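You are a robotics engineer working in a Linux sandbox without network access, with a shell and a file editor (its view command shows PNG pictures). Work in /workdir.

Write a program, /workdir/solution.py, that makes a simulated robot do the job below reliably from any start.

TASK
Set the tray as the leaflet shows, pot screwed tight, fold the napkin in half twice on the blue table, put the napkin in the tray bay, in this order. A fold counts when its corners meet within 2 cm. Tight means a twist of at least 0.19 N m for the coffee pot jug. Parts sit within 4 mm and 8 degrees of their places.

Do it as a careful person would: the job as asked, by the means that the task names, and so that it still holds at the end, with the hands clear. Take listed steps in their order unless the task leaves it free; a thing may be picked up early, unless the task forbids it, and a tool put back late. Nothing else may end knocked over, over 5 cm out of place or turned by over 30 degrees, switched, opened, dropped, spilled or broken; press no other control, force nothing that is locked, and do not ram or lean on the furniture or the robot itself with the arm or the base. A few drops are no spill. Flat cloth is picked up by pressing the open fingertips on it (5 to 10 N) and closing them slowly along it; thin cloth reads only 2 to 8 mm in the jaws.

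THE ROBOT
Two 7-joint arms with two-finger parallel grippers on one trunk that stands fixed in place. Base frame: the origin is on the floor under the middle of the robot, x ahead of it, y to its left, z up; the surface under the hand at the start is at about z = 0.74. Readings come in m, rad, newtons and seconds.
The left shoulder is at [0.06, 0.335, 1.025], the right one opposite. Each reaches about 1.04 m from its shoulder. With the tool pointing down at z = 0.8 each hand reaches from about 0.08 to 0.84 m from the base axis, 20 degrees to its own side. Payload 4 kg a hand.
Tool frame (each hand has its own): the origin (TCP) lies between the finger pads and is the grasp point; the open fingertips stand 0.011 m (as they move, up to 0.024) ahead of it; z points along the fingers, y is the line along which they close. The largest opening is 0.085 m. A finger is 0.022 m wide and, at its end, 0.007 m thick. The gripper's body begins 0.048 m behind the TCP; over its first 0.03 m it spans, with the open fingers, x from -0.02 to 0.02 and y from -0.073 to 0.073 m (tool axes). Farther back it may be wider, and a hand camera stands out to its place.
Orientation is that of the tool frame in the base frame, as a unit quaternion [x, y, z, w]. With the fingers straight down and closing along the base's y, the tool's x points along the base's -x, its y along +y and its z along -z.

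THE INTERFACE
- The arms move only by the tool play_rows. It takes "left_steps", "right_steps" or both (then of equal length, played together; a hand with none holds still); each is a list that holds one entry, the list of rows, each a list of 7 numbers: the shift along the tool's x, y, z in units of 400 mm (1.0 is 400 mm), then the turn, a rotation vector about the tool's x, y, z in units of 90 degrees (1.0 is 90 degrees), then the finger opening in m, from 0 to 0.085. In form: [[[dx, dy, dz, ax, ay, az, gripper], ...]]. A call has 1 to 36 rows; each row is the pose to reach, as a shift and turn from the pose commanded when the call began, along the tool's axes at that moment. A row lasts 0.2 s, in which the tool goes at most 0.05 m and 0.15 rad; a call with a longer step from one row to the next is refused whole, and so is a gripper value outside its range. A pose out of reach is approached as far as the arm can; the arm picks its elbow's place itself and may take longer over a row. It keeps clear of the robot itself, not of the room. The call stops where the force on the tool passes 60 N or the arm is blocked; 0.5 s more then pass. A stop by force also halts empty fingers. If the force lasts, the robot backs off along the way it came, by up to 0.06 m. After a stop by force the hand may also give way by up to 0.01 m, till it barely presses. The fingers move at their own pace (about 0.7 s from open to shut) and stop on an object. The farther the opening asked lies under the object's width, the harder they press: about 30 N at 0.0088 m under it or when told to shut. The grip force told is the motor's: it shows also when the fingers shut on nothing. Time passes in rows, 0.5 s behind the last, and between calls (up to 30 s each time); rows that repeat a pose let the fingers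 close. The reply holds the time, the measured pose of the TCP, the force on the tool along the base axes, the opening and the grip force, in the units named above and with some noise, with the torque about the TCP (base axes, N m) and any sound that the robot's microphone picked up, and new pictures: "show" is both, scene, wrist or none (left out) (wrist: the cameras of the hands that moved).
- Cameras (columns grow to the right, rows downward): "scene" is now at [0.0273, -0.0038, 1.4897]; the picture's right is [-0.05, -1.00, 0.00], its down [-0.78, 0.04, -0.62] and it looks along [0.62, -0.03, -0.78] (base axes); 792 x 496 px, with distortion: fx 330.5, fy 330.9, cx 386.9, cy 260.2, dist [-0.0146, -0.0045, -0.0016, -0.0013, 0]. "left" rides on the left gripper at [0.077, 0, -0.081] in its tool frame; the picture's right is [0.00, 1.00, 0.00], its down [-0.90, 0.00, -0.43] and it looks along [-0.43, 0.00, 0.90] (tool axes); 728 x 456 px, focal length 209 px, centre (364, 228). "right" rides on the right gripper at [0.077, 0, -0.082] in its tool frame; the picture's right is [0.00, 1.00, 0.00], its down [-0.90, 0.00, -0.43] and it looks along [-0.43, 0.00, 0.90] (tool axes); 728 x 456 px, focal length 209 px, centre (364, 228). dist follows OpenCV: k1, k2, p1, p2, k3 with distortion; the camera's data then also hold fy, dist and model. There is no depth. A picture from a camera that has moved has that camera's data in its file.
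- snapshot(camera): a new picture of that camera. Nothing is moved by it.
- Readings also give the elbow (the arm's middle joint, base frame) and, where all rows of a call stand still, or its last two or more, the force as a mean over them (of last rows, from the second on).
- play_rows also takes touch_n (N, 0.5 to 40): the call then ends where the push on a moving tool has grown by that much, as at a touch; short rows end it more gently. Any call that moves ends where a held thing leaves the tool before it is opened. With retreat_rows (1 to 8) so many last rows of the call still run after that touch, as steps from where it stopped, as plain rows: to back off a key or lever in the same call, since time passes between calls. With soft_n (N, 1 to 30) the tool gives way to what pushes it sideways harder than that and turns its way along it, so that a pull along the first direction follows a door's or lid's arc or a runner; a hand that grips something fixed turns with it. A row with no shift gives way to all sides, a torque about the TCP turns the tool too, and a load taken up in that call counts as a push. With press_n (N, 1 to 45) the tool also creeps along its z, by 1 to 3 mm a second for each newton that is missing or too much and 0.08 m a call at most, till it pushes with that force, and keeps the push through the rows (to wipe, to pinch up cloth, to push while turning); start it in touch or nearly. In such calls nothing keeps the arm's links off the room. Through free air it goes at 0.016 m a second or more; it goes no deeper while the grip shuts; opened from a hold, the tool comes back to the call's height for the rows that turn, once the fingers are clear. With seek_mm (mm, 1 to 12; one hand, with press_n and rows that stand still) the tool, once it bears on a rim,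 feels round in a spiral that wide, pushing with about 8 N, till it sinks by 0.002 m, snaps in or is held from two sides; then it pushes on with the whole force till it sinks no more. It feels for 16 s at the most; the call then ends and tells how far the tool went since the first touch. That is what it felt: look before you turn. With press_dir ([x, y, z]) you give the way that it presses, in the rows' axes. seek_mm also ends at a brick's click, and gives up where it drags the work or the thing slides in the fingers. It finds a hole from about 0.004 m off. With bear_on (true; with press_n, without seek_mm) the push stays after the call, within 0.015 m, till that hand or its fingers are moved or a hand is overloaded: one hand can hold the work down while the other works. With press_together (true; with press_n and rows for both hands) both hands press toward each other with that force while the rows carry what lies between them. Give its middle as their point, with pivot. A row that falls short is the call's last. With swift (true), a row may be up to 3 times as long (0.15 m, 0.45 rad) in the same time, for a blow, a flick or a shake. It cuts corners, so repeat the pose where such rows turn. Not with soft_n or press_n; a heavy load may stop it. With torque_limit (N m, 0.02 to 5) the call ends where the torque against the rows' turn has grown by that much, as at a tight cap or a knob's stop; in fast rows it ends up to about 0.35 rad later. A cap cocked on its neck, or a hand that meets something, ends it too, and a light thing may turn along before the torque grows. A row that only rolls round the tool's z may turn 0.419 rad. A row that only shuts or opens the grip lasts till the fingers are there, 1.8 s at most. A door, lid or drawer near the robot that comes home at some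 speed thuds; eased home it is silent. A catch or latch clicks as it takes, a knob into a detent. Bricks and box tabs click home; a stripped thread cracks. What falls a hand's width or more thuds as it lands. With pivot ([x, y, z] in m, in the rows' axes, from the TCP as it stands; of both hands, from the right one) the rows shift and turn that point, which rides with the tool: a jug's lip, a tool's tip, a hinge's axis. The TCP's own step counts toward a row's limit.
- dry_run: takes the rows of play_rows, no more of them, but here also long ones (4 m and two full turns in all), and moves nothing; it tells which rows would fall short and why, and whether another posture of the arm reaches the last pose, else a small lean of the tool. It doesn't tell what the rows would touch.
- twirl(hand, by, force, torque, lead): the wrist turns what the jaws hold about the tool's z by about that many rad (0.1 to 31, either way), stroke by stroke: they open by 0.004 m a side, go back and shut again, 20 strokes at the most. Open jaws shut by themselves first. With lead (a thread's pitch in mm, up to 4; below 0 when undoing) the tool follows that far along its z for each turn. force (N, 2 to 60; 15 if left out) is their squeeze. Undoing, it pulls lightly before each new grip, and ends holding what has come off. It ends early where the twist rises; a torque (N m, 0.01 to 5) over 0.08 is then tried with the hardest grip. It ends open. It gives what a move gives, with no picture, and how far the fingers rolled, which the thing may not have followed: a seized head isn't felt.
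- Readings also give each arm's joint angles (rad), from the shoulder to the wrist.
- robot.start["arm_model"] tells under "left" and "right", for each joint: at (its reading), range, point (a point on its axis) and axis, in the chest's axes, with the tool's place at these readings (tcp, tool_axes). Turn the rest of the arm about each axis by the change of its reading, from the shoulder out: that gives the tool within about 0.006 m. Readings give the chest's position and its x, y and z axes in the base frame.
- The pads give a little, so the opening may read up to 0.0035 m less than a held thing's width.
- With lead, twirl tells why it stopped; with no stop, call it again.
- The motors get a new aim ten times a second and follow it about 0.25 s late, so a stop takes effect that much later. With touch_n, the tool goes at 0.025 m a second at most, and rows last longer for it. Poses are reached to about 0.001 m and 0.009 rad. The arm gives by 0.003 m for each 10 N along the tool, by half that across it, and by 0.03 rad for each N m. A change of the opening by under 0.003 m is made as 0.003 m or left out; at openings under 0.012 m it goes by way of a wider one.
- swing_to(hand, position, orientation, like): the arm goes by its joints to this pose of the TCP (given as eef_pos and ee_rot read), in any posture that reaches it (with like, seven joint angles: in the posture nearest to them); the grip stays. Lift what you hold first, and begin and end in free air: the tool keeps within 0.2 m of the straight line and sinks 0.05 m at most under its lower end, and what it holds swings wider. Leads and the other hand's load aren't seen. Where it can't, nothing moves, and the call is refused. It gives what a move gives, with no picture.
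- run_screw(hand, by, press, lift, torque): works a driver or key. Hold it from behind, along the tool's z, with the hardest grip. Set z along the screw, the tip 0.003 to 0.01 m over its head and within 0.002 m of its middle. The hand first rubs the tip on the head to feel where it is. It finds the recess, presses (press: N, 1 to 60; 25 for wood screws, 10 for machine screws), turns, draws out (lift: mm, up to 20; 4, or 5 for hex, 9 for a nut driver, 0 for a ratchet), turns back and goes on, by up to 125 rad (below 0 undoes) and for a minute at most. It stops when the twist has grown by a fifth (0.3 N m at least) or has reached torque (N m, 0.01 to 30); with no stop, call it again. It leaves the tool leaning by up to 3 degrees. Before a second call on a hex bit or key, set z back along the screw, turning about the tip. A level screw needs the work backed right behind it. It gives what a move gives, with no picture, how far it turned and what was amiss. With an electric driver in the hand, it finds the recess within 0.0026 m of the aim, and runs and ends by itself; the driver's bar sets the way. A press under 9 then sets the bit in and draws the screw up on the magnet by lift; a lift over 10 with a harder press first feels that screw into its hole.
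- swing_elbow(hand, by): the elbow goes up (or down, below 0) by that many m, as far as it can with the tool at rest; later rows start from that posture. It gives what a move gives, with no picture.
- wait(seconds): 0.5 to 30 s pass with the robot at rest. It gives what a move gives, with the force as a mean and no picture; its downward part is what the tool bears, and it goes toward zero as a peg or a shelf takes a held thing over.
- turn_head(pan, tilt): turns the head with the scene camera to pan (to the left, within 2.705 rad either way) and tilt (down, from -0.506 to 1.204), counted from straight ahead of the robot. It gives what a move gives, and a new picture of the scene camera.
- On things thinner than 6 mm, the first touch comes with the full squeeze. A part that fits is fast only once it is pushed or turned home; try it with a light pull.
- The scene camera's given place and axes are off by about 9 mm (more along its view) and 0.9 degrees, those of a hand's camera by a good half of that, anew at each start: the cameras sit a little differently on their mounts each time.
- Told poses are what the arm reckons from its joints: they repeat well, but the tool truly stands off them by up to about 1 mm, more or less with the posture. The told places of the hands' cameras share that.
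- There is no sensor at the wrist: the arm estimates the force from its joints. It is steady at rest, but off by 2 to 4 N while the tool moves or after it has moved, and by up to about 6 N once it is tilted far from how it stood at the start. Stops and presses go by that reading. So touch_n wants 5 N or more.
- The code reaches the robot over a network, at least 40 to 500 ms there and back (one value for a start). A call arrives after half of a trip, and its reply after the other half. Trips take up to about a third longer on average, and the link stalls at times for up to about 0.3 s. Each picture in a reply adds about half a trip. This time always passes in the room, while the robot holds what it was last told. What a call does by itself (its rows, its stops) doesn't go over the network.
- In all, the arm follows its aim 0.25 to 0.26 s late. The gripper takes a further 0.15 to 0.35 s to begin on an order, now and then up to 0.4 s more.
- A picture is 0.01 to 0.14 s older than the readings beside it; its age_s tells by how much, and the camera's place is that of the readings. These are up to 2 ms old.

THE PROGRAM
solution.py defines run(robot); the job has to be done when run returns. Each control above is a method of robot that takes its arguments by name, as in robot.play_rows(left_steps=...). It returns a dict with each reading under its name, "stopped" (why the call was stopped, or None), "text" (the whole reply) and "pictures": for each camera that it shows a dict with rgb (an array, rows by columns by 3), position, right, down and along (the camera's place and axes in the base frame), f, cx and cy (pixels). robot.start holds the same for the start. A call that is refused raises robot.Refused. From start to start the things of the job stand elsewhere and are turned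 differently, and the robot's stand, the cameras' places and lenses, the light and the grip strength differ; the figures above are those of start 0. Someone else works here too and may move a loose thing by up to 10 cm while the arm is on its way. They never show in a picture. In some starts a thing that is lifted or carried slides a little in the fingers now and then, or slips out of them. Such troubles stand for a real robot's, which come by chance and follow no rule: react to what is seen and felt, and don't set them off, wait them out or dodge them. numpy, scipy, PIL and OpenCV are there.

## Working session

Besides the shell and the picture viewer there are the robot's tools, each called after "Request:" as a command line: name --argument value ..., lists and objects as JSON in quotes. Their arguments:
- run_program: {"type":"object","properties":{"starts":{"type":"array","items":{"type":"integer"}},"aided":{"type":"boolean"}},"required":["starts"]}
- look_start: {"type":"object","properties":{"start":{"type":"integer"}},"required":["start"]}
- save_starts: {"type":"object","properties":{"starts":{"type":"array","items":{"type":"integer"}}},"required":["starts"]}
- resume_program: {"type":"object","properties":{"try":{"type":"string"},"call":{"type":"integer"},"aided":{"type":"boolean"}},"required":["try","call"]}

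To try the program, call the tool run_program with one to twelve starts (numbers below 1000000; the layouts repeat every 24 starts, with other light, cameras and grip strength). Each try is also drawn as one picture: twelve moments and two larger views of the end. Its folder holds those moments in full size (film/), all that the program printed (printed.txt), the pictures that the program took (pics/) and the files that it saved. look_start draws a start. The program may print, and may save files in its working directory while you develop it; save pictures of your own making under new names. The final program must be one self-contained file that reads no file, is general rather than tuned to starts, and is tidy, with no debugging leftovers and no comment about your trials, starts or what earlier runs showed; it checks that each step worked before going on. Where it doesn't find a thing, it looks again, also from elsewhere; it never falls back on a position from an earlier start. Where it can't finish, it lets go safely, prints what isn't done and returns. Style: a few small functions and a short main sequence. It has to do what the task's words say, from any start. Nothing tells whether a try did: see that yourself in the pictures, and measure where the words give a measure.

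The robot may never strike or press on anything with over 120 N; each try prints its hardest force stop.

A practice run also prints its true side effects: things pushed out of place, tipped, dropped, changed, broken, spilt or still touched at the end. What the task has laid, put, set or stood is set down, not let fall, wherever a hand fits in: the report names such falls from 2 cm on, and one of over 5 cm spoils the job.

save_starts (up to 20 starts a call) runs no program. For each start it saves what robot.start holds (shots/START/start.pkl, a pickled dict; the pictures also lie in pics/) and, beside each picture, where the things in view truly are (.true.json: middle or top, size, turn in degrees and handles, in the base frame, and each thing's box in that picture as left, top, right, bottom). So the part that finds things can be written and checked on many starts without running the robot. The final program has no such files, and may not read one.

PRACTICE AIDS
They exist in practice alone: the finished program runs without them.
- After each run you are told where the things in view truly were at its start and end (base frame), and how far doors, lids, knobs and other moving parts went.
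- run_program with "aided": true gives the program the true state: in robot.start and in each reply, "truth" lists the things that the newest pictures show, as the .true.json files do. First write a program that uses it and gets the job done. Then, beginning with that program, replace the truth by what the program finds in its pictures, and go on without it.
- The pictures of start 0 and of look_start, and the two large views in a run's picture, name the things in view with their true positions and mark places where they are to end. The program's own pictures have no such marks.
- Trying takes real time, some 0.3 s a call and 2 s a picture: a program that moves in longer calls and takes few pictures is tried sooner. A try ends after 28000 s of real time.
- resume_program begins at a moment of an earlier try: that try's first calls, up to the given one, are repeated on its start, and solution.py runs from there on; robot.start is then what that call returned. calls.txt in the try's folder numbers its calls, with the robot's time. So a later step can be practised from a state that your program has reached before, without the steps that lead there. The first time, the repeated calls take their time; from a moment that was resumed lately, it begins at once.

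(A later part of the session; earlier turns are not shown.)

```bash
cd /workdir && cat src/d_view.py src/e_table.py
```

```text
# ---------------------------------------------------------------- pictures

def lattice(middle, reach, step):
    """Evenly spaced points that lie within `reach` of the middle along each axis."""
    counts = np.floor(np.divide(reach, step) + 1e-6)
    axes = np.meshgrid(*(np.arange(-count, count + 1) for count in counts), indexing="ij")
    return middle + np.stack(axes, -1) * step


def sample(image, pixels):
    """The image's values at pixels of any layout."""
    flat = np.float32(pixels).reshape(-1, 2)
    rows = np.resize(flat, (len(flat) // 1024 + 1, 1024, 2))
    values = cv2.remap(image, rows, None, cv2.INTER_LINEAR).reshape(-1, *image.shape[2:])
    return np.float32(values[:len(flat)].reshape(*pixels.shape[:-1], *image.shape[2:]))


def edges_of(rgb, grey):
    """Edges as complex numbers with twice their direction and a size near 1 along their crests."""
    logs = cv2.GaussianBlur(np.log(rgb + np.float32(25)), (0, 0), 0.9)
    shade, edges, strength = (1 - grey) * logs.mean(2), 0, 0
    for layer in cv2.split(logs):
        slope = cv2.Sobel(layer - shade, -1, 1, 0, scale=0.125) + 1j * cv2.Sobel(layer - shade, -1, 0, 1, scale=0.125)
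        edges, strength = edges + slope ** 2, strength + abs(slope) ** 2
    return edges / (cv2.dilate(strength, np.ones((5, 5))) + (0.006 * (1 + grey)) ** 2)


class View:
    """A picture from a hand's camera, doubled in size."""

    def __init__(self, arm):
        picture = arm.robot.snapshot(camera=arm.name)["pictures"][arm.name]
        self.arm, self.p, self.R, self.width = arm, arm.p, arm.R, arm.width
        self.lens = np.array([[picture["f"], 0, picture["cx"] - 0.5],
                              [0, picture["f"], picture["cy"] - 0.5], [0, 0, 0.5]]) + np.outer([0.25, 0.25, 0], UP)
        self.told_eye = np.array(picture["position"])
        self.told_axes = Rotation.from_matrix(np.column_stack([picture[k] for k in ("right", "down", "along")]))
        self.rgb = cv2.resize(picture["rgb"], None, fx=2, fy=2, interpolation=cv2.INTER_CUBIC)[:760]
        logs = np.log(self.rgb[:520:4, ::4].reshape(-1, 3) + 10.0)
        blueness = np.where(logs[:, 2] > 4.2, logs[:, 2] - logs[:, 0], -1)
        self.table, self.known_edges = np.median(logs[blueness >= np.quantile(blueness, 0.8)], 0), {}
        self.mask_fingers()

    def mask_fingers(self):
        self.clear = np.ones(self.rgb.shape[:2], np.uint8)
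        for box in hand_boxes(self.width)[:4]:
            for half in (1, -1):
                corners = np.reshape(np.meshgrid(*box), (3, -1)).T * [1, half, 1]
                cv2.fillConvexPoly(self.clear, cv2.convexHull(np.int32(self.pixels(self.p + corners @ self.R.T))), 0)
        self.clear = cv2.erode(self.clear, np.ones((9, 9)), borderValue=0)

    def camera(self):
        """The camera's place and its matrix from directions to pixels, set right by what is known of its mount."""
        twist = turn(self.R @ self.arm.twist)
        eye = self.p + twist @ (self.told_eye - self.p + self.R @ self.arm.shift)
        return eye, self.lens @ (twist @ self.told_axes.as_matrix()).T

    def pixels(self, points):
        eye, matrix = self.camera()
        seen = (points - eye) @ matrix.T
        return seen[..., :2] / np.maximum(seen[..., 2:], 0.003)

    def edges(self, grey):
        """The picture's edges, packed into two layers of bytes."""
        if grey not in self.known_edges:
            self.known_edges[grey] = np.uint8(128.5 + 127 * edges_of(self.rgb, grey)[..., None].view(np.float32))
        return self.known_edges[grey]

    def tints(self, points):
        """Brightness, redness and blueness at the points, as logs against the table's; NaN where hidden."""
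        pixels = self.pixels(points)
        tints = (np.log(sample(self.rgb, pixels) + 10) - self.table) @ [[1 / 3, 1, 0], [1 / 3, -1, -1], [1 / 3, 0, 1]]
        return np.where(sample(self.clear, pixels)[..., None] > 0, np.float32(tints), np.nan)

    def rays(self, pixels):
        return unit(np.c_[pixels, np.ones(len(pixels))] @ np.linalg.inv(self.camera()[1]).T)


def rate(views, strokes, grey=1.0):
    """How well sets of short strokes (set, stroke, end, xyz) lie on edges in the views, from 0 to 1."""
    total, seen = 0.0, 0.15 * strokes.shape[1]
    for view in views:
        pixels = view.pixels(strokes)
        way, clear = (pixels[:, :, 1] - pixels[:, :, 0]) @ [1, -1j], sample(view.clear, pixels[:, :, 0])
        edges = (sample(view.edges(grey), pixels[:, :, 0]) - 128) @ [1, 1j] / 127
        total -= (clear * (edges * way ** 2).real / (abs(way) ** 2 + 1e-12)).sum(1)
        seen += clear.sum(1)
    return total / seen


def climb(merit, guesses, spread):
    """The best-rated point near the best of the guesses, and its rating."""
    dice = np.random.default_rng(0)
    marks = np.concatenate([merit(guesses[first:first + 200]) for first in range(0, len(guesses), 200)])
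    for scale in 0.72 ** np.arange(7):
        best = np.argsort(-marks)[:10]
        tries = guesses[best].repeat(15, 0) + dice.normal(size=(15 * len(best), len(spread))) * spread * scale
        guesses, marks = np.r_[guesses[best], tries], np.r_[marks[best], merit(tries)]
    return guesses[marks.argmax()], marks.max()


def strokes_along(corners, count):
    """Short strokes along the lines from corner to corner."""
    starts, ends = np.array(corners[:-1])[:, None, None], np.array(corners[1:])[:, None, None]
    shares = (np.arange(count)[:, None, None] + [[0.5], [0.52]]) / count
    return np.concatenate(starts + shares * (ends - starts))


def fit_pads(views, reach):
    """Shifts the camera on its mount till the finger pads lie where the pictures show them."""
    view = copy.copy(views[0])
    view.clear = np.ones_like(view.clear)
    view.known_edges = {1: sum(np.float32(other.edges(1)) for other in views) / len(views)}
    pad = np.r_[strokes_along([(10.7, 44, -26), (10.7, 49.8, -26)], 8),
                strokes_along([(10.7, 49.8, -24), (10.7, 49.8, 8.3), (10.7, 43.1, 8.3), (-11.3, 43.1, 8.3),
                               (-11.3, 43.1, -24)], 12)] / 1000
    pads = view.p + np.r_[pad, pad * [1, -1, 1]] @ view.R.T
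    shift, _ = climb(lambda shifts: rate([view], pads - (shifts @ view.R.T)[:, None, None]),
                     lattice(0, [reach] * 3, [0.001, 0.001, 0.002]).reshape(-1, 3), [0.001] * 3)
    view.arm.shift = view.arm.shift + shift
    for view in views:
        view.mask_fingers()


def shared_spots(views):
    """For each pair of views, the pixels of spots on the table that both show."""
    sift, spots, pairs = cv2.SIFT_create(2000, contrastThreshold=0.008), [], []
    cells = lattice(level(np.mean([view.p for view in views], 0), TABLE) + 0.12 * X, (0.39, 0.45, 0), 0.0015)[:, :, 0]
    for view in views:
        pixels = view.pixels(cells)
        clear = cv2.erode(np.uint8(sample(view.clear, pixels)), np.ones((9, 9)))
        keys, looks = sift.detectAndCompute(np.uint8(sample(view.rgb, pixels).mean(2)), clear)
        places = cv2.KeyPoint_convert(keys) - 0.25
        found = view.pixels(cells[0, 0] + 0.0015 * places @ [Y, X])
        for other, other_places, other_found, other_looks in spots:
            near = np.uint8(distance.cdist(places, other_places) < 24)
            alike = [two[0] for two in cv2.BFMatcher().knnMatch(looks, other_looks, k=2, mask=near)
                     if len(two) == 2 and two[0].distance < 0.7 * two[1].distance]
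            pairs.append((view, found[[m.queryIdx for m in alike]], other, other_found[[m.trainIdx for m in alike]]))
        spots.append((view, places, found, looks))
    return pairs


def calibrate(views):
    """Finds how the camera sits on its mount: the pads tell its shift, rays that must cross tell its twist."""
    def misses(twist):
        arm.twist, errors = twist, []
        for view, pixels, other, other_pixels in pairs:
            base, ray = unit(other.camera()[0] - view.camera()[0]), other.rays(other_pixels)
            normal = np.cross(base, view.rays(pixels))
            errors.append((normal * ray).sum(1) / np.hypot(norm(normal), norm(np.cross(base, ray))))
        return np.concatenate(errors)

    arm = views[0].arm
    fit_pads(views, 0.02)
    pairs = shared_spots(views)
    for scale in (0.01, 0.003):
        arm.twist = least_squares(misses, arm.twist, loss="cauchy", f_scale=scale, x_scale=0.01).x
        fit_pads(views, 0.004)


# ---------------------------------------------------------------- finding parts

def circle_strokes(circles, count=32):
    angles = np.arange(count)[:, None] * 2 * np.pi / count + [0, 0.02]
    return np.concatenate([radius * toward(angles + i) + z * UP for i, (radius, z) in enumerate(circles)]) / 1000


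def circle_votes(views, radius, cells, grey):
    """For each of the level cells, how well a circle around it shows in the views."""
    edges, seen, cell = 0.0, 1.0, norm(cells[0, 1] - cells[0, 0])
    for view in views:
        pixels = view.pixels(cells)
        clear = sample(view.clear, pixels)
        edges, seen = edges + clear * edges_of(sample(view.rgb, pixels), grey), seen + clear
    spokes = lattice(0, [radius + 2 * cell] * 2, cell) @ [1j, 1]
    ring = np.exp(-((abs(spokes) - radius) / cell) ** 2 - 2j * np.angle(spokes))
    return signal.fftconvolve(edges / seen, ring / abs(ring).sum(), "same").real


def tint_at(views, points):
    """The usual tint of these points in the views that show them."""
    tints = np.median([view.tints(points) for view in views], 1)
    return np.nan_to_num(np.nanmedian(tints, 0))


def sightings(views, kind, middle, reach, stands):
    """The most likely places of such a part within reach of the middle, each with its rating."""
    (radius, height), strokes, found = kind.circles[0], circle_strokes(kind.circles), []
    for z in stands:
        cells = lattice(level(middle, z + height / 1000), (*reach, 0), 0.0015)[:, :, 0]
        votes = circle_votes(views, radius / 1000, cells, kind.grey)
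        votes[votes < ndimage.maximum_filter(votes, 15)] = 0
        for cell in cells.reshape(-1, 3)[np.argsort(-votes, None)[:10]]:
            feet = lattice(level(cell, z), (0.002, 0.002, 0), 0.001).reshape(-1, 3)
            marks = rate(views, feet[:, None, None] + strokes, kind.grey)
            foot = feet[marks.argmax()]
            off_tint = tint_at(views, foot + circle_strokes([kind.patch])[:, 0]) - kind.tint
            found.append((marks.max() - 0.6 * norm(off_tint * [0.3, 1, 1]) / (1 + abs(kind.tint[1])), foot))
    return found


def fit(views, strokes, origin, reach, grey=1.0, heading=0.0, doubt=0.0):
    """Shifts and turns strokes from the origin till they lie best on edges: their place, turn vector and rating.

    The strokes and the reach (three shifts, three turns) count in axes turned to the heading.
    """
    def merit(poses):
        points = origin + (poses[:, None, :3] + strokes.reshape(-1, 3) @ turn(-poses[:, 3:])) @ axes
        return rate(views, points.reshape(len(poses), -1, 2, 3), grey) - doubt * abs(poses) @ [2, 2, 1, 0.2, 0.2, 0]

    axes, steps = turn(-heading * UP), np.repeat([0.001, 0.02], 3)
    pose, mark = climb(merit, lattice(0, reach, steps).reshape(-1, 6), 0.8 * np.minimum(steps, reach))
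    return origin + pose[:3] @ axes, pose[3:] @ axes, mark


def alike(tints, tint, within):
    return norm((tints - tint) * [0.25, 1, 1]) < within


def largest_patch(mask):
    labels = ndimage.label(mask)[0]
    return labels == 1 + np.argmax(np.bincount(labels.ravel(), minlength=2)[1:])


# ---------------------------------------------------------------- what stands on the table

def tray_strokes():
    rings = [circle_strokes([(inner, 5.7), (outer, 5.7)], 24) + [x / 1000, y / 1000, 0] for x, y, inner, outer in RINGS]
    rims = [strokes_along([(x, y, 14.5), (-x, y, 14.5), (-x, -y, 14.5), (x, -y, 14.5), (x, y, 14.5)], 14) / 1000
            for x, y in ((114.5, 194.5), (109.5, 188.5))]
    return np.concatenate(rings + rims)


def handle_strokes():
    sides = np.r_[strokes_along([(-35.5, 8.5, 70), (-46, 0, 70)], 6), strokes_along([(39, 5, 60), (60, 5, 60)], 8)]
    return np.r_[sides, sides * [1, -1, 1]] / 1000


def survey(left, right, offset):
    """Pictures of the whole table, the left and the right hand's by turns."""
    views = []
    for places in SURVEY:
        poses = {arm: [(place[:3] + offset, facing(*place[3:]), OPEN)] for arm, place in zip((left, right), places)}
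        if views:
            move(poses)
        else:
            for arm, [(p, R, _)] in poses.items():
                arm.swing(p, R, POSTURE)
        views += [View(left), View(right)]
    return views


def look_around(arm, spot, posts, wide):
    """Pictures of a spot from three places above it."""
    heading, views = bearing(spot - arm.shoulder), []
    for aside in (-wide, wide, 0):
        aim = level(spot, TABLE) + aside * toward(heading + np.pi / 2)
        poses = [(aim - R @ [0.03, 0, 0.1 + wide], R) for R in (facing(heading, 0.1 * k) for k in range(10))]
        travel(arm, *next((pose for pose in poses if arm.reaches(*pose)), poses[0]), OPEN, posts)
        views.append(View(arm))
    return views


class Table:
    """What is known of the things on the table."""

    def __init__(self, left, right):
        views = survey(left, right, 0)
        calibrate(views[::2])
        calibrate(views[1::2])
        if not self.take_stock(views):
            if not self.take_stock(views + survey(left, right, np.array([0.04, -0.04, -0.03]))):
                raise Failed("the tray or one of its parts is not to be seen")

    def take_stock(self, views):
        """Finds the tray, the parts, the table's front edge and what is in the way. True if all are there."""
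        cells = lattice(np.array([0.7, -0.05, TABLE]), (0.4, 0.75, 0), 0.003)[:, :, 0]
        tints = [view.tints(cells) for view in views]
        usual, bare = np.nanmedian(tints[1::2], 0), np.any([alike(seen, 0, 0.15) for seen in tints], 0)
        if not (self.find_tray(views[1::2], cells[largest_patch(alike(usual, TRAY_TINT, 0.2))])
                and self.find_parts(views[1::2])):
            return False
        self.edge = np.median(cells[largest_patch(bare).argmax(0), 0, 0][abs(cells[0, :, 1] - 0.1) < 0.35]) - 0.003
        self.napkin = napkin_corners(views[::2], np.array([0.65, 0.28, 0]))
        behind = (cells[..., 0] > self.tray[0] + 0.135) & (abs(cells[..., 1] - self.tray[1]) < 0.25)
        tall = ndimage.binary_opening(~bare & behind, np.ones((25, 25)))
        self.fixed = [(x, y, 0.01, 1.0) for x, y, _ in cells[::7, ::7][tall[::7, ::7]]]
        funnel, gasket = self.parts[1:3]
        stand = funnel.foot if funnel.foot[2] > 0.75 else max(
            sightings(views[1::2], STAND, gasket.foot, (0.09, 0.09), STAND.stands),
            key=lambda seen: seen[0] - 10 * abs(norm((seen[1] - gasket.foot)[:2]) - 0.07))[1]
        self.fixed += [(*stand[:2], STAND.radius, TABLE + STAND.height), (*gasket.foot[:2], 0.015, gasket.foot[2])]
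        return True

    def find_tray(self, views, wood):
        if len(wood) < 3000:
            return False
        middle, sides, angle = cv2.minAreaRect(np.float32(wood[:, :2]))
        heading = np.radians(angle) + (np.pi / 2 if sides[0] > sides[1] else 0)
        marks = []
        for self.heading in (heading, heading + np.pi):
            self.tray = level(middle, TRAY_FLOOR)
            marks.append((self.fit_tray(views, 0.012, 0.02), self.heading, self.tray))
        mark, self.heading, self.tray = max(marks, key=lambda seen: seen[0])
        return mark > 0.2

    def fit_tray(self, views, reach, swivel):
        place, spin, mark = fit(views, tray_strokes(), self.tray, (reach, reach, 0, 0, 0, swivel), 1, self.heading)
        if mark > 0.15:
            self.tray, self.heading = place, self.heading + spin[2]
        return mark

    def find_parts(self, views):
        seen = [(mark, foot, kind) for kind in KINDS
                for mark, foot in sightings(views, kind, np.array([0.68, -0.2, 0]), (0.32, 0.58), kind.stands)]
        wanted, parts = KINDS + KINDS[-1:], []
        for mark, foot, kind in sorted(seen, key=lambda sighting: -sighting[0]):
            if mark > 0.13 and kind in wanted and all(norm((foot - part.foot)[:2]) > 0.04 for part in parts):
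                wanted.remove(kind)
                parts.append(Part(kind, foot))
                self.fit_part(views, parts[-1], 0.002, 0)
        self.parts = sorted(parts, key=lambda part: (KINDS.index(part.kind), -part.foot[1]))
        return not wanted

    def fit_part(self, views, part, reach, rise):
        """Sets the part's place right by the views. False if they do not show it near there."""
        kind = part.kind
        foot, _, mark = fit(views, circle_strokes(kind.circles), part.foot, (reach, reach, rise, 0, 0, 0), kind.grey,
                            doubt=1)
        log('  fit', kind.name, mark)
        if mark < 0.2:
            return False
        part.foot = foot
        if kind.name == "jug":
            part.handle = fit(views, handle_strokes(), foot, (0, 0, 0, 0, 0, np.pi), kind.grey)[1][2]
        return True

    def find(self, arm, part, reach=0.008, rise=0):
        """Looks at the part from where the hand is, or else around. Returns how far off it was thought to be."""
        before = part.foot
        if not self.fit_part([View(arm)], part, reach, rise):
            self.search(arm, part, part.foot)
        return norm(part.foot - before)

    def search(self, arm, part, spot):
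        """Looks for the part around a spot."""
        others, views = [other.foot for other in self.parts if other is not part], []
        for wide in (0.1, 0.2):
            views += look_around(arm, spot, self.posts(), wide)
            stands = [*part.kind.stands, TRAY_FLOOR, part.foot[2]]
            seen = [(mark, foot) for mark, foot in sightings(views, part.kind, spot, (wide + 0.04,) * 2, stands)
                    if norm(np.subtract(others, foot) * [1, 1, 3]).min() > 0.012]
            mark, foot = max(seen, key=lambda sighting: sighting[0])
            log('  search', part.kind.name, mark, foot)
            if mark > 0.1:
                part.foot = foot
                if self.fit_part(views, part, 0.003, 0.005):
                    return
        raise Failed(f"the {part.kind.name} is not to be seen")

    def find_held(self, arm, part):
        """Sees how the part lies in the fingers, and where the tray is. False if it is not there."""
        kind, views, heading = part.kind, [View(arm)], bearing(arm.R[:, 0])
        top, axis = kind.height * UP, turn(part.tilt)
        strokes = (circle_strokes(kind.circles) - top) @ axis.T @ turn(heading * UP)
        upright, _, _ = fit(views, strokes, part.foot + axis @ top - 0.006 * UP, (0.008, 0.002, 0.013, 0, 0, 0),
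                            kind.grey, heading, doubt=0.5)
        place, spin, mark = fit(views, strokes, upright, (0.0009, 0.0009, 0.0009, 0.2, 0.3, 0), kind.grey, heading, 1)
        if norm(spin) > 0.045:
            upright, axis = place, turn(spin) @ axis
        part.foot, part.tilt = upright - axis @ top, np.cross(UP, axis @ UP)
        log('  held', kind.name, mark, spin, 'tray', self.fit_tray(views, 0.004, 0.002))
        return mark > 0.2

    def ring(self, number):
        return self.on_tray(*RINGS[number, :2] / 1000)

    def on_tray(self, x, y):
        return self.tray + turn(self.heading * UP) @ [x, y, 0]

    def posts(self, but=None):
        """All that a hand must keep clear of, as upright posts (x, y, radius, top); but for one part and its stack."""
        walls = strokes_along([(112, 27), (112, 192), (-112, 192), (-112, 27), (112, 27), (112, -192), (-112, -192),
                               (-112, 27)], 8)[:, 0] / 1000
        posts = self.fixed + [(*self.on_tray(x, y)[:2], 0.012, 0.76) for x, y in walls]
        for part in self.parts:
            if but is None or norm((part.foot - but.foot)[:2]) > 0.01:
                top = part.foot[2] + part.kind.height
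                posts.append((*part.foot[:2], part.kind.radius, top))
                if part.handle is not None:
                    posts += [(*(part.foot + r * toward(part.handle))[:2], 0.009, top) for r in (-0.038, 0.045, 0.058)]
        return np.array(posts)
```

```bash
cd /workdir && cat src/f_tray.py; for d in runs/043_start*; do echo == $d; cat $d/log.txt | cut -c1-220; done
```

```text
# ---------------------------------------------------------------- setting the tray

def pick_up(arm, table, part, goal):
    """Grips the part where it is seen just before. Returns the tool's axes for setting it down at the goal."""
    kind, opening = part.kind, min(OPEN, part.kind.width + 0.02)
    for _ in range(6):
        lean, heading, put_heading = plan_grips(arm, part, goal, table.posts(part))
        p, R = grip_pose(kind, part.foot, heading, lean)
        travel(arm, p + 0.05 * UP, R, opening, table.posts())
        if table.find(arm, part) > 0.012 or norm(arm.p - p - 0.05 * UP) > 0.01:
            continue
        p, R = grip_pose(kind, part.foot, heading, lean)
        arm.go(p + 0.02 * UP, R, step=0.015)
        if arm.go(p, R, step=0.006, touch_n=8):
            arm.go(grip=kind.width - kind.squeeze)
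            log('grip', kind.name, 'lean', lean, 'h', heading, put_heading, 'w', arm.width - kind.width, arm.holds)
            if arm.holds and abs(arm.width - kind.width + 0.001) < 0.005:
                arm.load = part
                part.foot = part.foot - arm.R[:, 1] * (arm.R[:, 1] @ (part.foot - arm.p))
                return facing(put_heading, lean)
        release(arm, opening)
    raise Failed(f"the {kind.name} could not be gripped")


def release(arm, opening):
    arm.load = None
    move({arm: [(arm.p, arm.R, opening), (arm.p + 0.05 * UP, arm.R, opening)]}, step=0.02)


def pose_for(arm, foot, R):
    """The tool's pose, near the axes R, at which its load stands upright with its foot at this place."""
    R = turn(-np.cross(UP, R @ arm.R.T @ turn(arm.load.tilt) @ UP)) @ R
    return foot + R @ arm.R.T @ (arm.p - arm.load.foot), R


def put_down(arm, table, part, seat, R):
    """Carries the held part over its seat, sees how it lies in the fingers and lowers it till it rests."""
    for attempt in range(6):
        arrived = travel(arm, *pose_for(arm, seat() + 0.018 * UP, R), arm.grip, table.posts(part))
        if not arm.holds:
            return
        if not (arrived and table.find_held(arm, part) and norm(part.tilt) < 0.03) and attempt < 5:
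            continue
        p, R = pose_for(arm, seat(), arm.R)
        arm.go(level(p, arm.p[2]), R)
        if arm.go(p + 0.009 * UP, R, step=0.005, touch_n=8):
            arm.go(p - 0.005 * UP, R, step=0.0025, touch_n=6)
        log('down', part.kind.name, 'high', arm.p[2] - p[2], 'F', arm.force, arm.holds)
        if not arm.holds or arm.p[2] - p[2] < 0.003 or attempt >= 2:
            return


def set_part(arm, table, part, seat):
    """Brings a part to its seat, a function that gives the place of its foot, and checks that it sits there."""
    kind = part.kind
    for _ in range(5):
        put_down(arm, table, part, seat, pick_up(arm, table, part, seat()))
        slipped = not arm.holds
        release(arm, min(OPEN, kind.width + 0.012))
        if slipped:
            table.search(arm, part, part.foot)
        else:
            part.foot, part.tilt = seat(), np.zeros(3)
            table.find(arm, part, 0.005, 0.008)
        log('off', kind.name, part.foot - seat())
        if norm((part.foot - seat()) * [1, 1, 0.6]) < 0.0035:
            part.foot = level((part.foot + seat()) / 2, seat()[2])
            return
    raise Failed(f"the {kind.name} is not in its place")


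def stroke_range(arm, jug):
    """The least lean at which the hand can sweep about a right angle around the jug, and the ends of that sweep."""
    ahead = bearing(jug.foot - arm.shoulder)
    for lean in np.arange(0, 0.75, 0.05):
        sweep = 0.0
        while sweep < 1.2 and all(arm.reaches(p + 0.025 * UP, R) for p, R in (
                grip_pose(jug.kind, jug.foot, ahead + side * (sweep + 0.05), lean) for side in (1, -1))):
            sweep += 0.05
        if sweep > 0.85:
            return lean, ahead - sweep, ahead + sweep
    raise Failed("the pot is out of reach")


def stroke(arm, jug, angle, sink=0.0, press=0):
    """Grips the jug between its handle and spout and turns it by as much of the angle as one sweep gives.

    It sinks by `sink` for each radian, or is gripped deep and pressed down with `press` newtons.
    Returns the angle made and the twist that was felt at its end.
    """
    def at(heading, rise, grip):
        return (*grip_pose(jug.kind, jug.foot + rise * UP, heading, lean), grip)

    lean, least, most = stroke_range(arm, jug)
    start, stop = (least, most) if angle > 0 else (most, least)
    heading = next(h for h in np.linspace(start, stop, 50) if clear_of_handle(h, jug.handle))
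    angle = np.sign(angle) * min(abs(angle), abs(stop - heading))
    back = [at(h, 0.025, OPEN) for h in np.linspace(bearing(arm.R[:, 0]), heading, 12)]
    move({arm: back + [at(heading, -0.022 if press else 0, OPEN)]}, step=0.03)
    arm.go(grip=0.0 if press else jug.kind.width - jug.kind.squeeze)
    options = dict(press_n=press, press_dir=(-UP @ arm.R).tolist()) if press else {}
    if press:
        arm.go(**options)
    rise, twist = arm.p[2] - at(heading, 0, 0)[0][2], arm.torque[2]
    steps = np.linspace(0, angle, 2 + int(abs(angle) / (0.06 if press else 0.125)))[1:]
    move({arm: [at(heading + step, rise + sink * step, arm.grip) for step in steps]}, **options)
    angle, twist = wrap(bearing(arm.R[:, 0]) - heading), arm.torque[2] - twist
    log('stroke', lean, heading, angle, 'w', arm.width, 'F', arm.force, 'T', arm.torque, twist, 'rise', rise)
    jug.handle, jug.foot = jug.handle + angle, jug.foot + sink * angle * UP
    move({arm: [(arm.p, arm.R, OPEN), at(heading + angle, 0.025, OPEN)]}, step=0.03)
    return angle, twist


def spin_jug(arm, jug, angle, sink=0.0):
    for _ in range(16):
        if abs(angle) > 0.03:
            angle -= stroke(arm, jug, angle, sink)[0]


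def screw_jug(arm, table, jug, boiler):
    """Runs the jug down its thread, then tightens it while pressing the pot down, so that the boiler holds."""
    spin_jug(arm, jug, -12.2, sink=0.0005)
    for _ in range(4):
        table.find(arm, jug, 0.004, 0.004)
        jug.foot[2] = boiler.foot[2] + 0.057
        angle, twist = stroke(arm, jug, -0.85, press=18)
        if twist > 0.3:
            return
    raise Failed("the jug is not tight")


def point_handle(arm, table, jug, direction, within):
    """Turns the whole pot till its handle points that way."""
    lean, least, most = stroke_range(arm, jug)
    travel(arm, *grip_pose(jug.kind, jug.foot + 0.03 * UP, np.clip(bearing(arm.R[:, 0]), least, most), lean), OPEN,
           table.posts(jug) if norm((arm.p - jug.foot)[:2]) < 0.03 else table.posts())
    for _ in range(4):
        table.find(arm, jug, 0.004)
        if abs(wrap(direction - jug.handle)) < within:
            return
        spin_jug(arm, jug, wrap(direction - jug.handle))
    raise Failed("the pot's handle does not point as the leaflet shows")


def set_tray(arm, table):
    boiler, funnel, gasket, jug, pot_lid, bowl, bowl_lid, cup, other_cup = table.parts
    set_part(arm, table, boiler, lambda: table.ring(0))
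    set_part(arm, table, funnel, lambda: boiler.foot + 0.016 * UP)
    set_part(arm, table, gasket, lambda: boiler.foot + 0.0635 * UP)
    set_part(arm, table, jug, lambda: boiler.foot + 0.062 * UP)
    screw_jug(arm, table, jug, boiler)
    point_handle(arm, table, jug, table.heading, 0.4)
    set_part(arm, table, pot_lid, lambda: jug.foot + 0.064 * UP)
    set_part(arm, table, bowl, lambda: table.ring(1))
    set_part(arm, table, bowl_lid, lambda: bowl.foot + 0.029 * UP)
    set_part(arm, table, cup, lambda: table.ring(2))
    set_part(arm, table, other_cup, lambda: table.ring(3))
    point_handle(arm, table, jug, table.heading - np.pi / 2, 0.07)


== runs/043_start139
32 pinch [2.6 2.6]
47 strip top-low R[-1 6 0] L[-6 5 4] over[-3 -2 15 21] z[1 1 -5 -1] seen-mean R[0 0] L[0 0] sides[150 302 150 302]
60 scoop 0.0113 F [1.2 -0.3 -0.3] [-0.6 0.2 0.1]
63 scooped [1.9]
71 flipped [2.6 1.9]
79 square S=17 x[-4 -4 0 8] y[-4 1 4 -1] z[1 1 14 13] over[-1] seen-mean[-2 -6] sides[149 144 139 140] top 0.762 
88 pushed S=30 x[2 1 -5 3] y[-4 1 5 -2] z[-21 -20 7 8] over[31] seen-mean[-5 3] sides[141 134 138 143] top 0.761 
98 scoop 0.027 F [0.7 0.9 -1.1] [-0.3 -0.3 0]
101 scooped [3.8]
127 bay S=17 x[1 -1 -2 3] y[-3 2 0 1] z[7 7 21 24] over[-187] seen-mean[-3 -3] sides[144 137 146 142] top 0.766 [56 55 -88 52 -80 -85 66 -86]
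== runs/043_start147
39 pinch [2.4 2.4]
41 NOT OK left [-1.1 0.1 -5.7] [-0.34 1.07 -0.93 1.05 0.8 1.35 1.4] right [-1.5 -1 -7.9] [0.32 0.98 -0.56 1.05 0.39 1.05 0.5] None
56 strip top-low R[-2 4 0] L[-5 4 4] over[-3 -1 15 20] z[1 1 -5 -1] seen-mean R[0 0] L[0 0] sides[150 303 150 303]
69 scoop 0.0108 F [0.4 0.3 0.1] [0.2 -0.3 -0.1]
72 scooped [2]
80 flipped [2 2]
89 square S=19 x[4 2 -6 1] y[-5 -3 7 2] z[1 1 12 10] over[1] seen-mean[7 -1] sides[150 143 150 144] top 0.764 
99 pushed S=33 x[10 8 -13 -6] y[-7 -5 8 2] z[-23 -23 -4 -3] over[29] seen-mean[-3 7] sides[151 127 154 145] top 0.76 
111 scoop 0.0262 F [0.8 0.3 -1.9] [-0.2 -0 -0.1]
114 scooped [4.4]
140 bay S=25 x[9 8 -12 -4] y[-5 -2 5 2] z[7 7 17 22] over[-186] seen-mean[-6 -2] sides[121 127 137 144] top 0.788 [50 52 -70 40 -85 -86 52 -92]
== runs/043_start149
24 pinch [2.7 4]
39 strip top-low R[-1 6 0] L[-6 6 4] over[-1 0 15 21] z[1 1 -5 -1] seen-mean R[0 0] L[0 0] sides[150 303 150 303]
51 scoop 0.0113 F [0.4 -1.2 -1.3] [-0.4 0.6 0.7]
54 scooped [4]
62 flipped [2.3 2.7]
70 square S=17 x[-1 -2 -3 5] y[-5 0 1 4] z[1 1 15 15] over[-1] seen-mean[0 -9] sides[153 147 151 145] top 0.768 
79 pushed S=22 x[2 -1 -5 4] y[-6 -1 2 3] z[-11 -6 9 10] over[27] seen-mean[-5 -1] sides[153 140 155 145] top 0.768 
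88 scoop 0.0253 F [-1.5 -0.2 -0.3] [-0.1 -0.7 0.2]
91 scooped [4.4]
116 bay S=14 x[6 -1 -5 1] y[-5 -3 4 4] z[7 7 8 10] over[-193] seen-mean[5 -5] sides[137 138 146 147] top 0.782 [53 72 -84 62 -67 -75 79 -73]
== runs/043_start163
24 pinch [3.9 3.2]
40 strip top-low R[-5 7 0] L[-9 8 1] over[-4 1 4 13] z[1 1 1 2] seen-mean R[0 0] L[0 0] sides[150 303 150 303]
53 scoop 0.0015 F [0.7 -1.1 -0.9] [-0.1 -0 -0.7]
56 scooped [2.1]
63 flipped [2.1 2.1]
71 square S=15 x[2 -2 -6 7] y[-2 2 -3 2] z[1 1 3 10] over[-3] seen-mean[-4 -2] sides[151 148 157 149] top 0.76 
79 pushed S=15 x[2 -2 -6 7] y[-1 3 -2 1] z[1 1 2 10] over[7] seen-mean[-6 -2] sides[154 149 158 145] top 0.76 
87 pushed S=15 x[2 -2 -6 7] y[-1 3 -2 1] z[1 1 2 10] over[7] seen-mean[-5 -1] sides[149 149 156 148] top 0.76 
94 pushed S=15 x[2 -2 -6 7] y[-1 3 -2 1] z[1 1 2 10] over[7] seen-mean[-5 -2] sides[152 151 156 145] top 0.76 
102 pushed S=15 x[2 -2 -6 7] y[-1 3 -2 1] z[1 1 2 10] over[7] seen-mean[-6 -1] sides[152 149 155 148] top 0.76 
== runs/043_start173
32 pinch [2.4 2]
48 strip top-low R[-1 5 0] L[-6 5 4] over[-1 0 15 21] z[1 1 -5 -1] seen-mean R[0 0] L[0 0] sides[150 303 150 303]
60 scoop 0.0113 F [-2.1 0 0.1] [0.1 1.3 0.3]
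63 scooped [2.4]
71 flipped [2.4 2]
79 square S=18 x[2 1 -4 2] y[-6 -3 5 5] z[1 1 14 13] over[1] seen-mean[5 -6] sides[150 147 148 144] top 0.763 
87 pushed S=35 x[10 6 -12 -5] y[-8 -4 8 5] z[-24 -22 -1 1] over[27] seen-mean[-5 6] sides[147 130 154 146] top 0.761 
98 scoop 0.0261 F [-3.6 0 1.3] [-0.5 -0.7 -0]
101 scooped [3.6]
127 bay S=23 x[4 4 -7 -2] y[-6 -4 6 5] z[9 10 22 29] over[-187] seen-mean[-5 2] sides[139 130 156 140] top 0.774 [63 47 -76 54 -84 -76 71 -93]
== runs/043_start187
31 pinch [2.4 2.4]
48 strip top-low R[-3 6 0] L[-3 6 5] over[-4 -1 17 20] z[1 1 -5 0] seen-mean R[0 0] L[0 0] sides[150 303 150 303]
60 scoop 0.0118 F [1.7 -2.7 -2.1] [0.8 0.4 0.4]
63 scooped [2.1]
71 flipped [2.1 2.1]
80 square S=16 x[4 2 -6 2] y[-6 -4 7 3] z[1 1 5 7] over[-1] seen-mean[2 -7] sides[148 145 147 143] top 0.763 
90 pushed S=21 x[6 4 -8 -1] y[-7 -6 8 5] z[1 1 3 4] over[1] seen-mean[2 -9] sides[149 151 150 146] top 0.76 
99 pushed S=22 x[7 4 -8 -1] y[-8 -6 10 4] z[1 1 3 4] over[2] seen-mean[4 -10] sides[150 151 149 146] top 0.76 
108 pushed S=22 x[7 4 -8 -1] y[-8 -6 10 4] z[1 1 2 4] over[2] seen-mean[5 -10] sides[149 152 149 146] top 0.76 
118 pushed S=23 x[6 4 -9 -2] y[-8 -5 10 4] z[1 1 3 4] over[3] seen-mean[3 -10] sides[149 152 149 144] top 0.76 
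```

```bash
cd /workdir && ls runs/043_start139 runs/043_start139/pics runs/043_start139/film | head -60; cat dev/mont.py
```

```text
runs/043_start139:
calls.txt
film
film.png
log.txt
pics
printed.txt
rec.json
solution.py

runs/043_start139/film:
00_0s.png
01_15s.png
02_32s.png
03_41s.png
04_55s.png
05_63s.png
06_77s.png
07_85s.png
08_98s.png
09_104s.png
10_122s.png
11_127s.png

runs/043_start139/pics:
000_left.json
000_left.png
000_right.json
000_right.png
000_scene.json
000_scene.png
004_left.json
004_left.png
005_right.json
005_right.png
019_right.json
019_right.png
032_left.json
032_left.png
037_left.json
037_left.png
054_right.json
054_right.png
import sys,cv2,numpy as np
def mont(files,out,cols=2,crop=None,scale=1.0,label=True):
    import os; files=[f for f in files if not isinstance(f,str) or os.path.exists(f)]
    ims=[]
    for f in files:
        im=cv2.imread(f) if isinstance(f,str) else f
        if crop: im=im[crop[1]:crop[3],crop[0]:crop[2]]
        if scale!=1: im=cv2.resize(im,None,fx=scale,fy=scale,interpolation=cv2.INTER_CUBIC if scale>1 else cv2.INTER_AREA)
        im=im.copy()
        if label and isinstance(f,str): cv2.putText(im,f[-32:],(3,12),0,0.42,(0,255,255),1)
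        ims.append(im)
    h=max(i.shape[0] for i in ims);w=max(i.shape[1] for i in ims)
    rows=(len(ims)+cols-1)//cols
    M=np.zeros((rows*h,cols*w,3),np.uint8)
    for k,i in enumerate(ims): M[k//cols*h:k//cols*h+i.shape[0],k%cols*w:k%cols*w+i.shape[1]]=i
    cv2.imwrite(out,M)
if __name__=='__main__':
    import argparse
    a=argparse.ArgumentParser();a.add_argument('out');a.add_argument('files',nargs='+');a.add_argument('-c',type=int,default=2);a.add_argument('-s',type=float,default=1);a.add_argument('--crop')
    a=a.parse_args();mont(a.files,a.out,a.c,[int(x) for x in a.crop.split(',')] if a.crop else None,a.s)
```

```bash
cd /workdir && rm -f v/m.png; python dev/mont.py v/m.png runs/043_start139/pics/032_left.png runs/043_start139/pics/037_left.png runs/043_start139/pics/054_right.png runs/043_start173/pics/054_right.png runs/043_start163/pics/032_left.png runs/043_start163/pics/037_left.png -c 2 -s 1.6 --crop 140,20,590,330; ls runs/043_start163/pics runs/043_start173/pics
```

```text
runs/043_start163/pics:
000_left.json
000_left.png
000_right.json
000_right.png
000_scene.json
000_scene.png
004_left.json
004_left.png
005_right.json
005_right.png
018_right.json
018_right.png
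031_left.json
031_left.png
036_left.json
036_left.png
041_left.json
041_left.png
047_left.json
047_left.png
052_left.json
052_left.png

runs/043_start173/pics:
000_left.json
000_left.png
000_right.json
000_right.png
000_scene.json
000_scene.png
005_left.json
005_left.png
006_right.json
006_right.png
019_right.json
019_right.png
032_left.json
032_left.png
037_left.json
037_left.png
054_right.json
054_right.png
```

View /workdir/v/m.png

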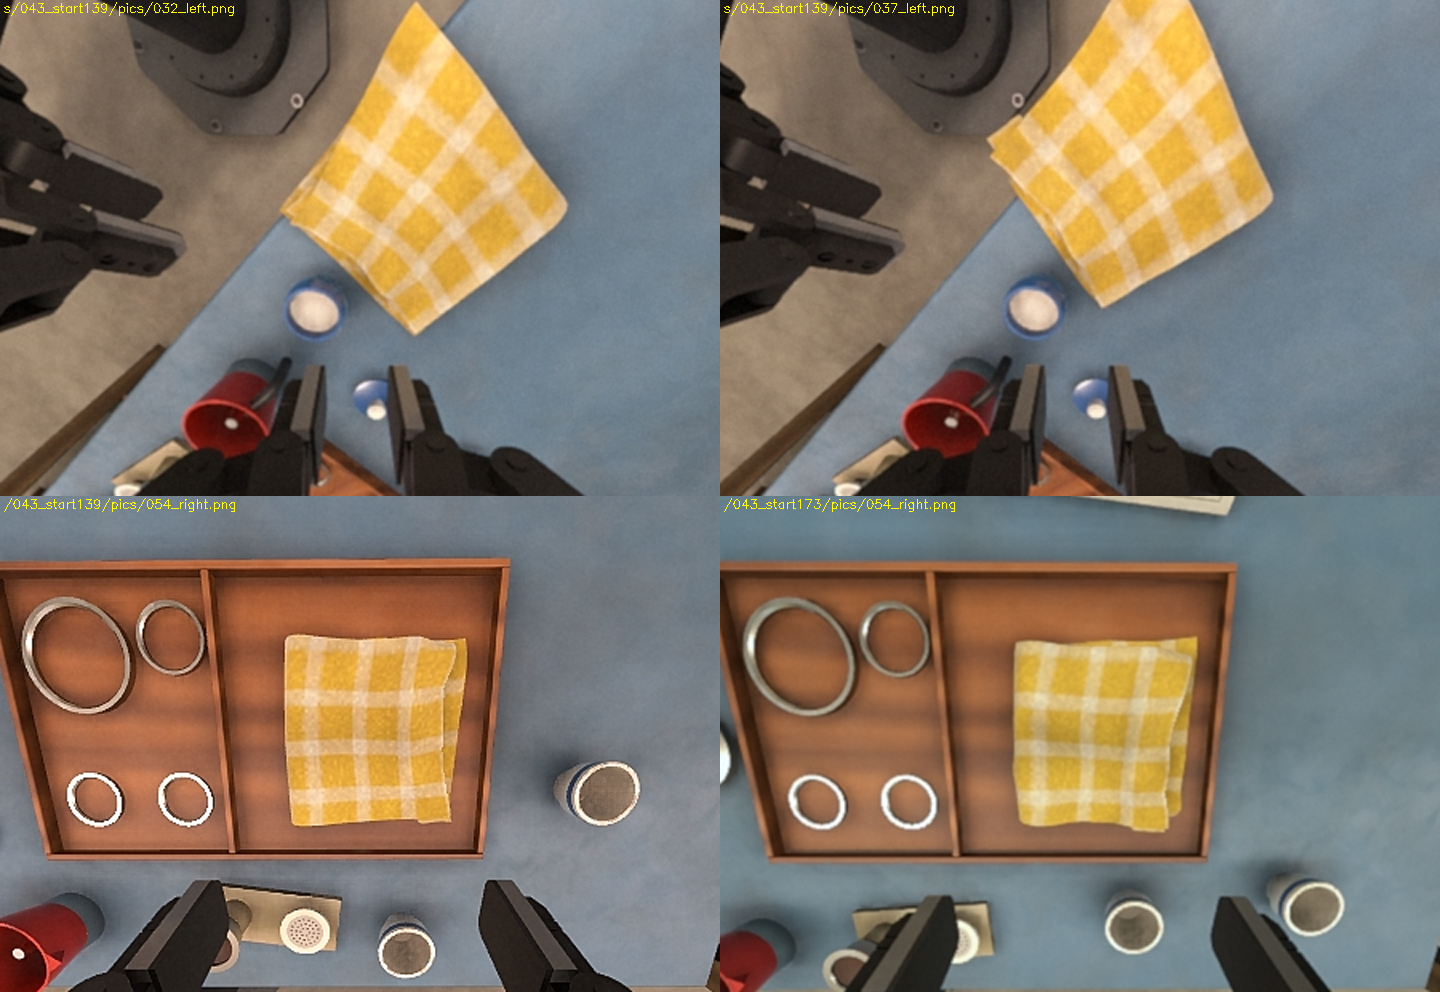

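```bash
cd /workdir && for d in runs/037_start* runs/036_start*; do echo == $d; cut -c1-200 $d/printed.txt; done 2>/dev/null | head -120
```

```text
== runs/037_start19
F1 w=[19 19] [7 -6 -4][5 -7 -3] top=0.76
VAR 0 overhang [24 31 25 30]
scoop [19]
flipped [19 19] S=48 a[6 -10 -5 10] b[7 -1 -7 2] lower moved [-2 4]
S=23 a[-3 -4 2 5] b[0 6 0 -5] 0.762 overhang [34 35 29 26] [753 736 734 754]
scoop [36]
hang [36] S=15 a[-3 1 3 -1] b[0 7 -2 -5] [1046 1039 1033 1047]
bay S=11 a[-4 0 4 -1] b[2 6 -4 -4] 0.772 [-85 -80 748]
== runs/037_start27
F1 w=[21 36] [3 -5 -4][7 -6 -1] top=0.761
VAR 0 overhang [30 33 23 30]
scoop [21]
flipped [21 21] S=49 a[6 -10 -8 11] b[4 0 -5 0] lower moved [-5 6]
S=15 a[-2 -3 -1 7] b[-3 4 -1 -1] 0.776 overhang [35 36 34 26] [733 734 731 744]
scoop [31]
SHORT right [3 3 -7] [ 0.15  0.92 -1.43  1.25  1.17  1.32  0.92]
hang [29] S=12 a[-2 -1 2 1] b[-2 6 1 -4] [1047 1041 1036 1041]
bay S=13 a[-6 -2 1 6] b[-2 2 -1 1] 0.782 [-86 -79 748]
== runs/037_start29
F1 w=[21 32] [5 -4 -5][5 -6 -4] top=0.759
VAR 0 overhang [26 31 25 30]
scoop [21]
flipped [21 21] S=48 a[5 -9 -6 10] b[4 -1 -5 1] lower moved [-2 5]
S=13 a[-2 -3 0 6] b[-3 5 1 -2] 0.772 overhang [31 32 29 23] [737 739 735 745]
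scoop [32]
hang [32] S=14 a[-3 1 2 0] b[-3 7 0 -4] [1045 1035 1032 1039]
bay S=15 a[-9 0 3 5] b[-3 4 1 -2] 0.768 [-85 -73 748]
== runs/037_start3
F1 w=[19 19] [-3 -7 -7][7 -10 -2] top=0.759
VAR 0 overhang [30 27 24 31]
scoop [29]
flipped [19 19] S=60 a[8 -9 -13 14] b[16 -13 -15 12] lower moved [-5 -5]
S=44 a[-8 2 3 2] b[10 -2 -5 -4] 0.76 overhang [45 35 34 35] [756 725 716 754]
== runs/037_start43
F1 w=[24 32] [4 -5 -4][4 -7 -2] top=0.76
VAR 1 overhang [29 33 24 28]
scoop [20]
flipped [27 20] S=49 a[5 -9 -6 10] b[10 -6 -8 5] lower moved [-2 -2]
S=15 a[-4 -2 0 5] b[-2 2 0 1] 0.762 overhang [34 32 30 25] [732 732 732 743]
scoop [32]
hang [27] S=20 a[-4 1 3 0] b[2 3 -2 -2] [1049 1039 1031 1042]
bay S=17 a[-10 -1 6 4] b[1 -1 -2 3] 0.788 [-85 -76 748]
== runs/037_start5
F1 w=[28 36] [4 -5 -5][6 -6 -3] top=0.76
VAR 0 overhang [27 31 24 30]
scoop [24]
flipped [20 24] S=45 a[10 -13 -10 11] b[10 -4 -9 3] lower moved [-5 8]
S=20 a[4 -6 -4 7] b[-8 6 2 0] 0.765 overhang [25 35 33 22] [747 739 736 752]
scoop [36]
hang [32] S=21 a[-1 0 0 1] b[-11 10 4 -3] [1043 1037 1035 1039]
bay S=23 a[-6 0 0 5] b[-12 10 7 -4] 0.771 [-81 -77 750]
== runs/037_start51
F1 w=[29 35] [3 -4 -5][5 -5 -2] top=0.761
VAR 1 overhang [28 31 24 29]
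scoop [19]
flipped [32 24] S=48 a[2 -7 -4 8] b[8 -7 -8 7] lower moved [1 -5]
S=12 a[1 -4 -2 5] b[-6 3 0 2] 0.769 overhang [25 29 27 21] [739 738 734 744]
scoop [35]
hang [32] S=14 a[-2 0 1 1] b[-6 6 2 -2] [1041 1034 1032 1034]
bay S=12 a[-5 -1 2 5] b[-4 3 0 1] 0.778 [-77 -75 748]
== runs/037_start53
F1 w=[19 19] [3 -6 -6][5 -7 -3] top=0.76
VAR 0 overhang [28 31 25 30]
SHORT right [-3 -5 -24] [ 0.98  1.22 -0.75  1.22  1.53  1.13  2.79]
SHORT right [3 5 23] [ 1.02  1.15 -0.76  1.27  1.48  1.17  2.77]
scoop [0]
flipped [19 0] S=126 a[58 -46 -46 35] b[33 -32 -37 36] lower moved [-8 20]
S=127 a[58 -46 -46 34] b[33 -32 -37 36] 0.769 overhang [-68 37 37 -44] [742 737 733 742]
== runs/037_start67
F1 w=[32 36] [7 -6 -4][6 -7 -3] top=0.76
VAR 0 overhang [26 33 24 30]
scoop [20]
flipped [20 27] S=49 a[5 -10 -5 10] b[6 -2 -8 5] lower moved [-3 -5]
S=21 a[-1 -6 -1 7] b[-3 5 0 -1] 0.763 overhang [33 38 33 25] [750 737 733 752]
scoop [44]
hang [36] S=25 a[-4 1 3 -1] b[-10 12 5 -7] [1047 1038 1033 1047]
bay S=19 a[-7 2 5 1] b[-6 9 4 -8] 0.772 [-89 -80 751]
== runs/037_start91
F1 w=[32 45] [3 -6 -4][5 -7 -3] top=0.759
VAR 1 overhang [28 31 27 32]
scoop [24]
flipped [32 19] S=50 a[5 -9 -7 10] b[8 -4 -9 6] lower moved [-3 0]
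S=12 a[-3 -3 0 6] b[-4 5 0 0] 0.764 overhang [33 33 30 24] [734 735 732 742]
scoop [35]
hang [32] S=13 a[-2 0 2 0] b[-1 5 0 -4] [1047 1039 1035 1041]
bay S=13 a[-8 1 3 5] b[0 1 -1 1] 0.781 [-85 -77 748]
== runs/036_start19
F1 w=[29 29] [3 -4 -5][7 -5 -3] top=0.759
VAR 0 overhang [28 31 24 31]
scoop [24]
flipped [19 29] S=50 a[7 -7 -6 7] b[14 -7 -11 5] lower moved [-3 7]
S=17 a[4 -4 -2 1] b[-5 2 -2 6] 0.769 overhang [25 33 31 28] [750 739 734 745]
scoop [31]
hang [29] S=14 a[-1 0 0 2] b[-8 4 0 4] [1043 1039 1036 1037]
bay S=19 a[-5 -3 -1 9] b[-7 2 -1 6] 0.775 [-82 -78 748]
== runs/036_start27
F1 w=[21 21] [3 -5 -5][7 -6 -3] top=0.76
VAR 0 overhang [29 32 24 31]
scoop [21]
flipped [21 21] S=48 a[1 -5 -2 6] b[10 -7 -10 7] lower moved [2 -4]
S=31 a[-11 4 6 0] b[9 -3 -7 0] 0.762 overhang [49 34 32 38] [748 730 728 748]
scoop [47]
hang [39] S=20 a[-1 1 2 -1] b[11 -3 -6 -2] [1046 1042 1037 1051]
bay S=19 a[-2 1 3 -3] b[11 -5 -7 0] 0.771 [-83 -80 748]
== runs/036_start29
F1 w=[25 25] [4 -4 -5][5 -8 -3] top=0.76
VAR 0 overhang [28 32 25 30]
scoop [21]
flipped [21 25] S=49 a[0 -4 -1 5] b[10 -8 -10 8] lower moved [2 -4]
S=32 a[-12 5 8 -1] b[13 -6 -8 1] 0.759 overhang [54 37 34 43] [742 730 728 742]
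scoop [40]
hang [36] S=25 a[-2 1 2 -1] b[14 -5 -9 -1] [1044 1041 1036 1049]
bay S=26 a[-3 1 4 -2] b[14 -8 -10 4] 0.772 [-83 -83 748]
== runs/036_start3
F1 w=[24 17] [1 -3 -5][5 -5 -4] top=0.76
VAR 0 overhang [28 29 25 30]
scoop [19]
flipped [29 19] S=49 a[2 -4 -4 6] b[11 -9 -11 9] lower moved [-2 -4]
S=12 a[-6 4 3 -1] b[2 -2 -5 5] 0.763 overhang [37 28 29 32] [730 736 732 740]
```

```bash
cd /workdir && rm -f v/m.png; python dev/mont.py v/m.png runs/043_start163/pics/031_left.png runs/043_start163/pics/036_left.png runs/043_start163/pics/041_left.png runs/043_start163/film/07*.png -c 2 -s 1.0; sed -n 28,42p runs/043_start163/calls.txt | cut -c1-200
```

```text
28 81.6 s play_rows
29 84.0 s play_rows
30 86.6 s play_rows
31 86.7 s snapshot
32 89.2 s play_rows
33 91.6 s play_rows
34 94.2 s play_rows
35 94.2 s snapshot
36 96.8 s play_rows
37 99.1 s play_rows
38 101.7 s play_rows
39 101.8 s snapshot
```

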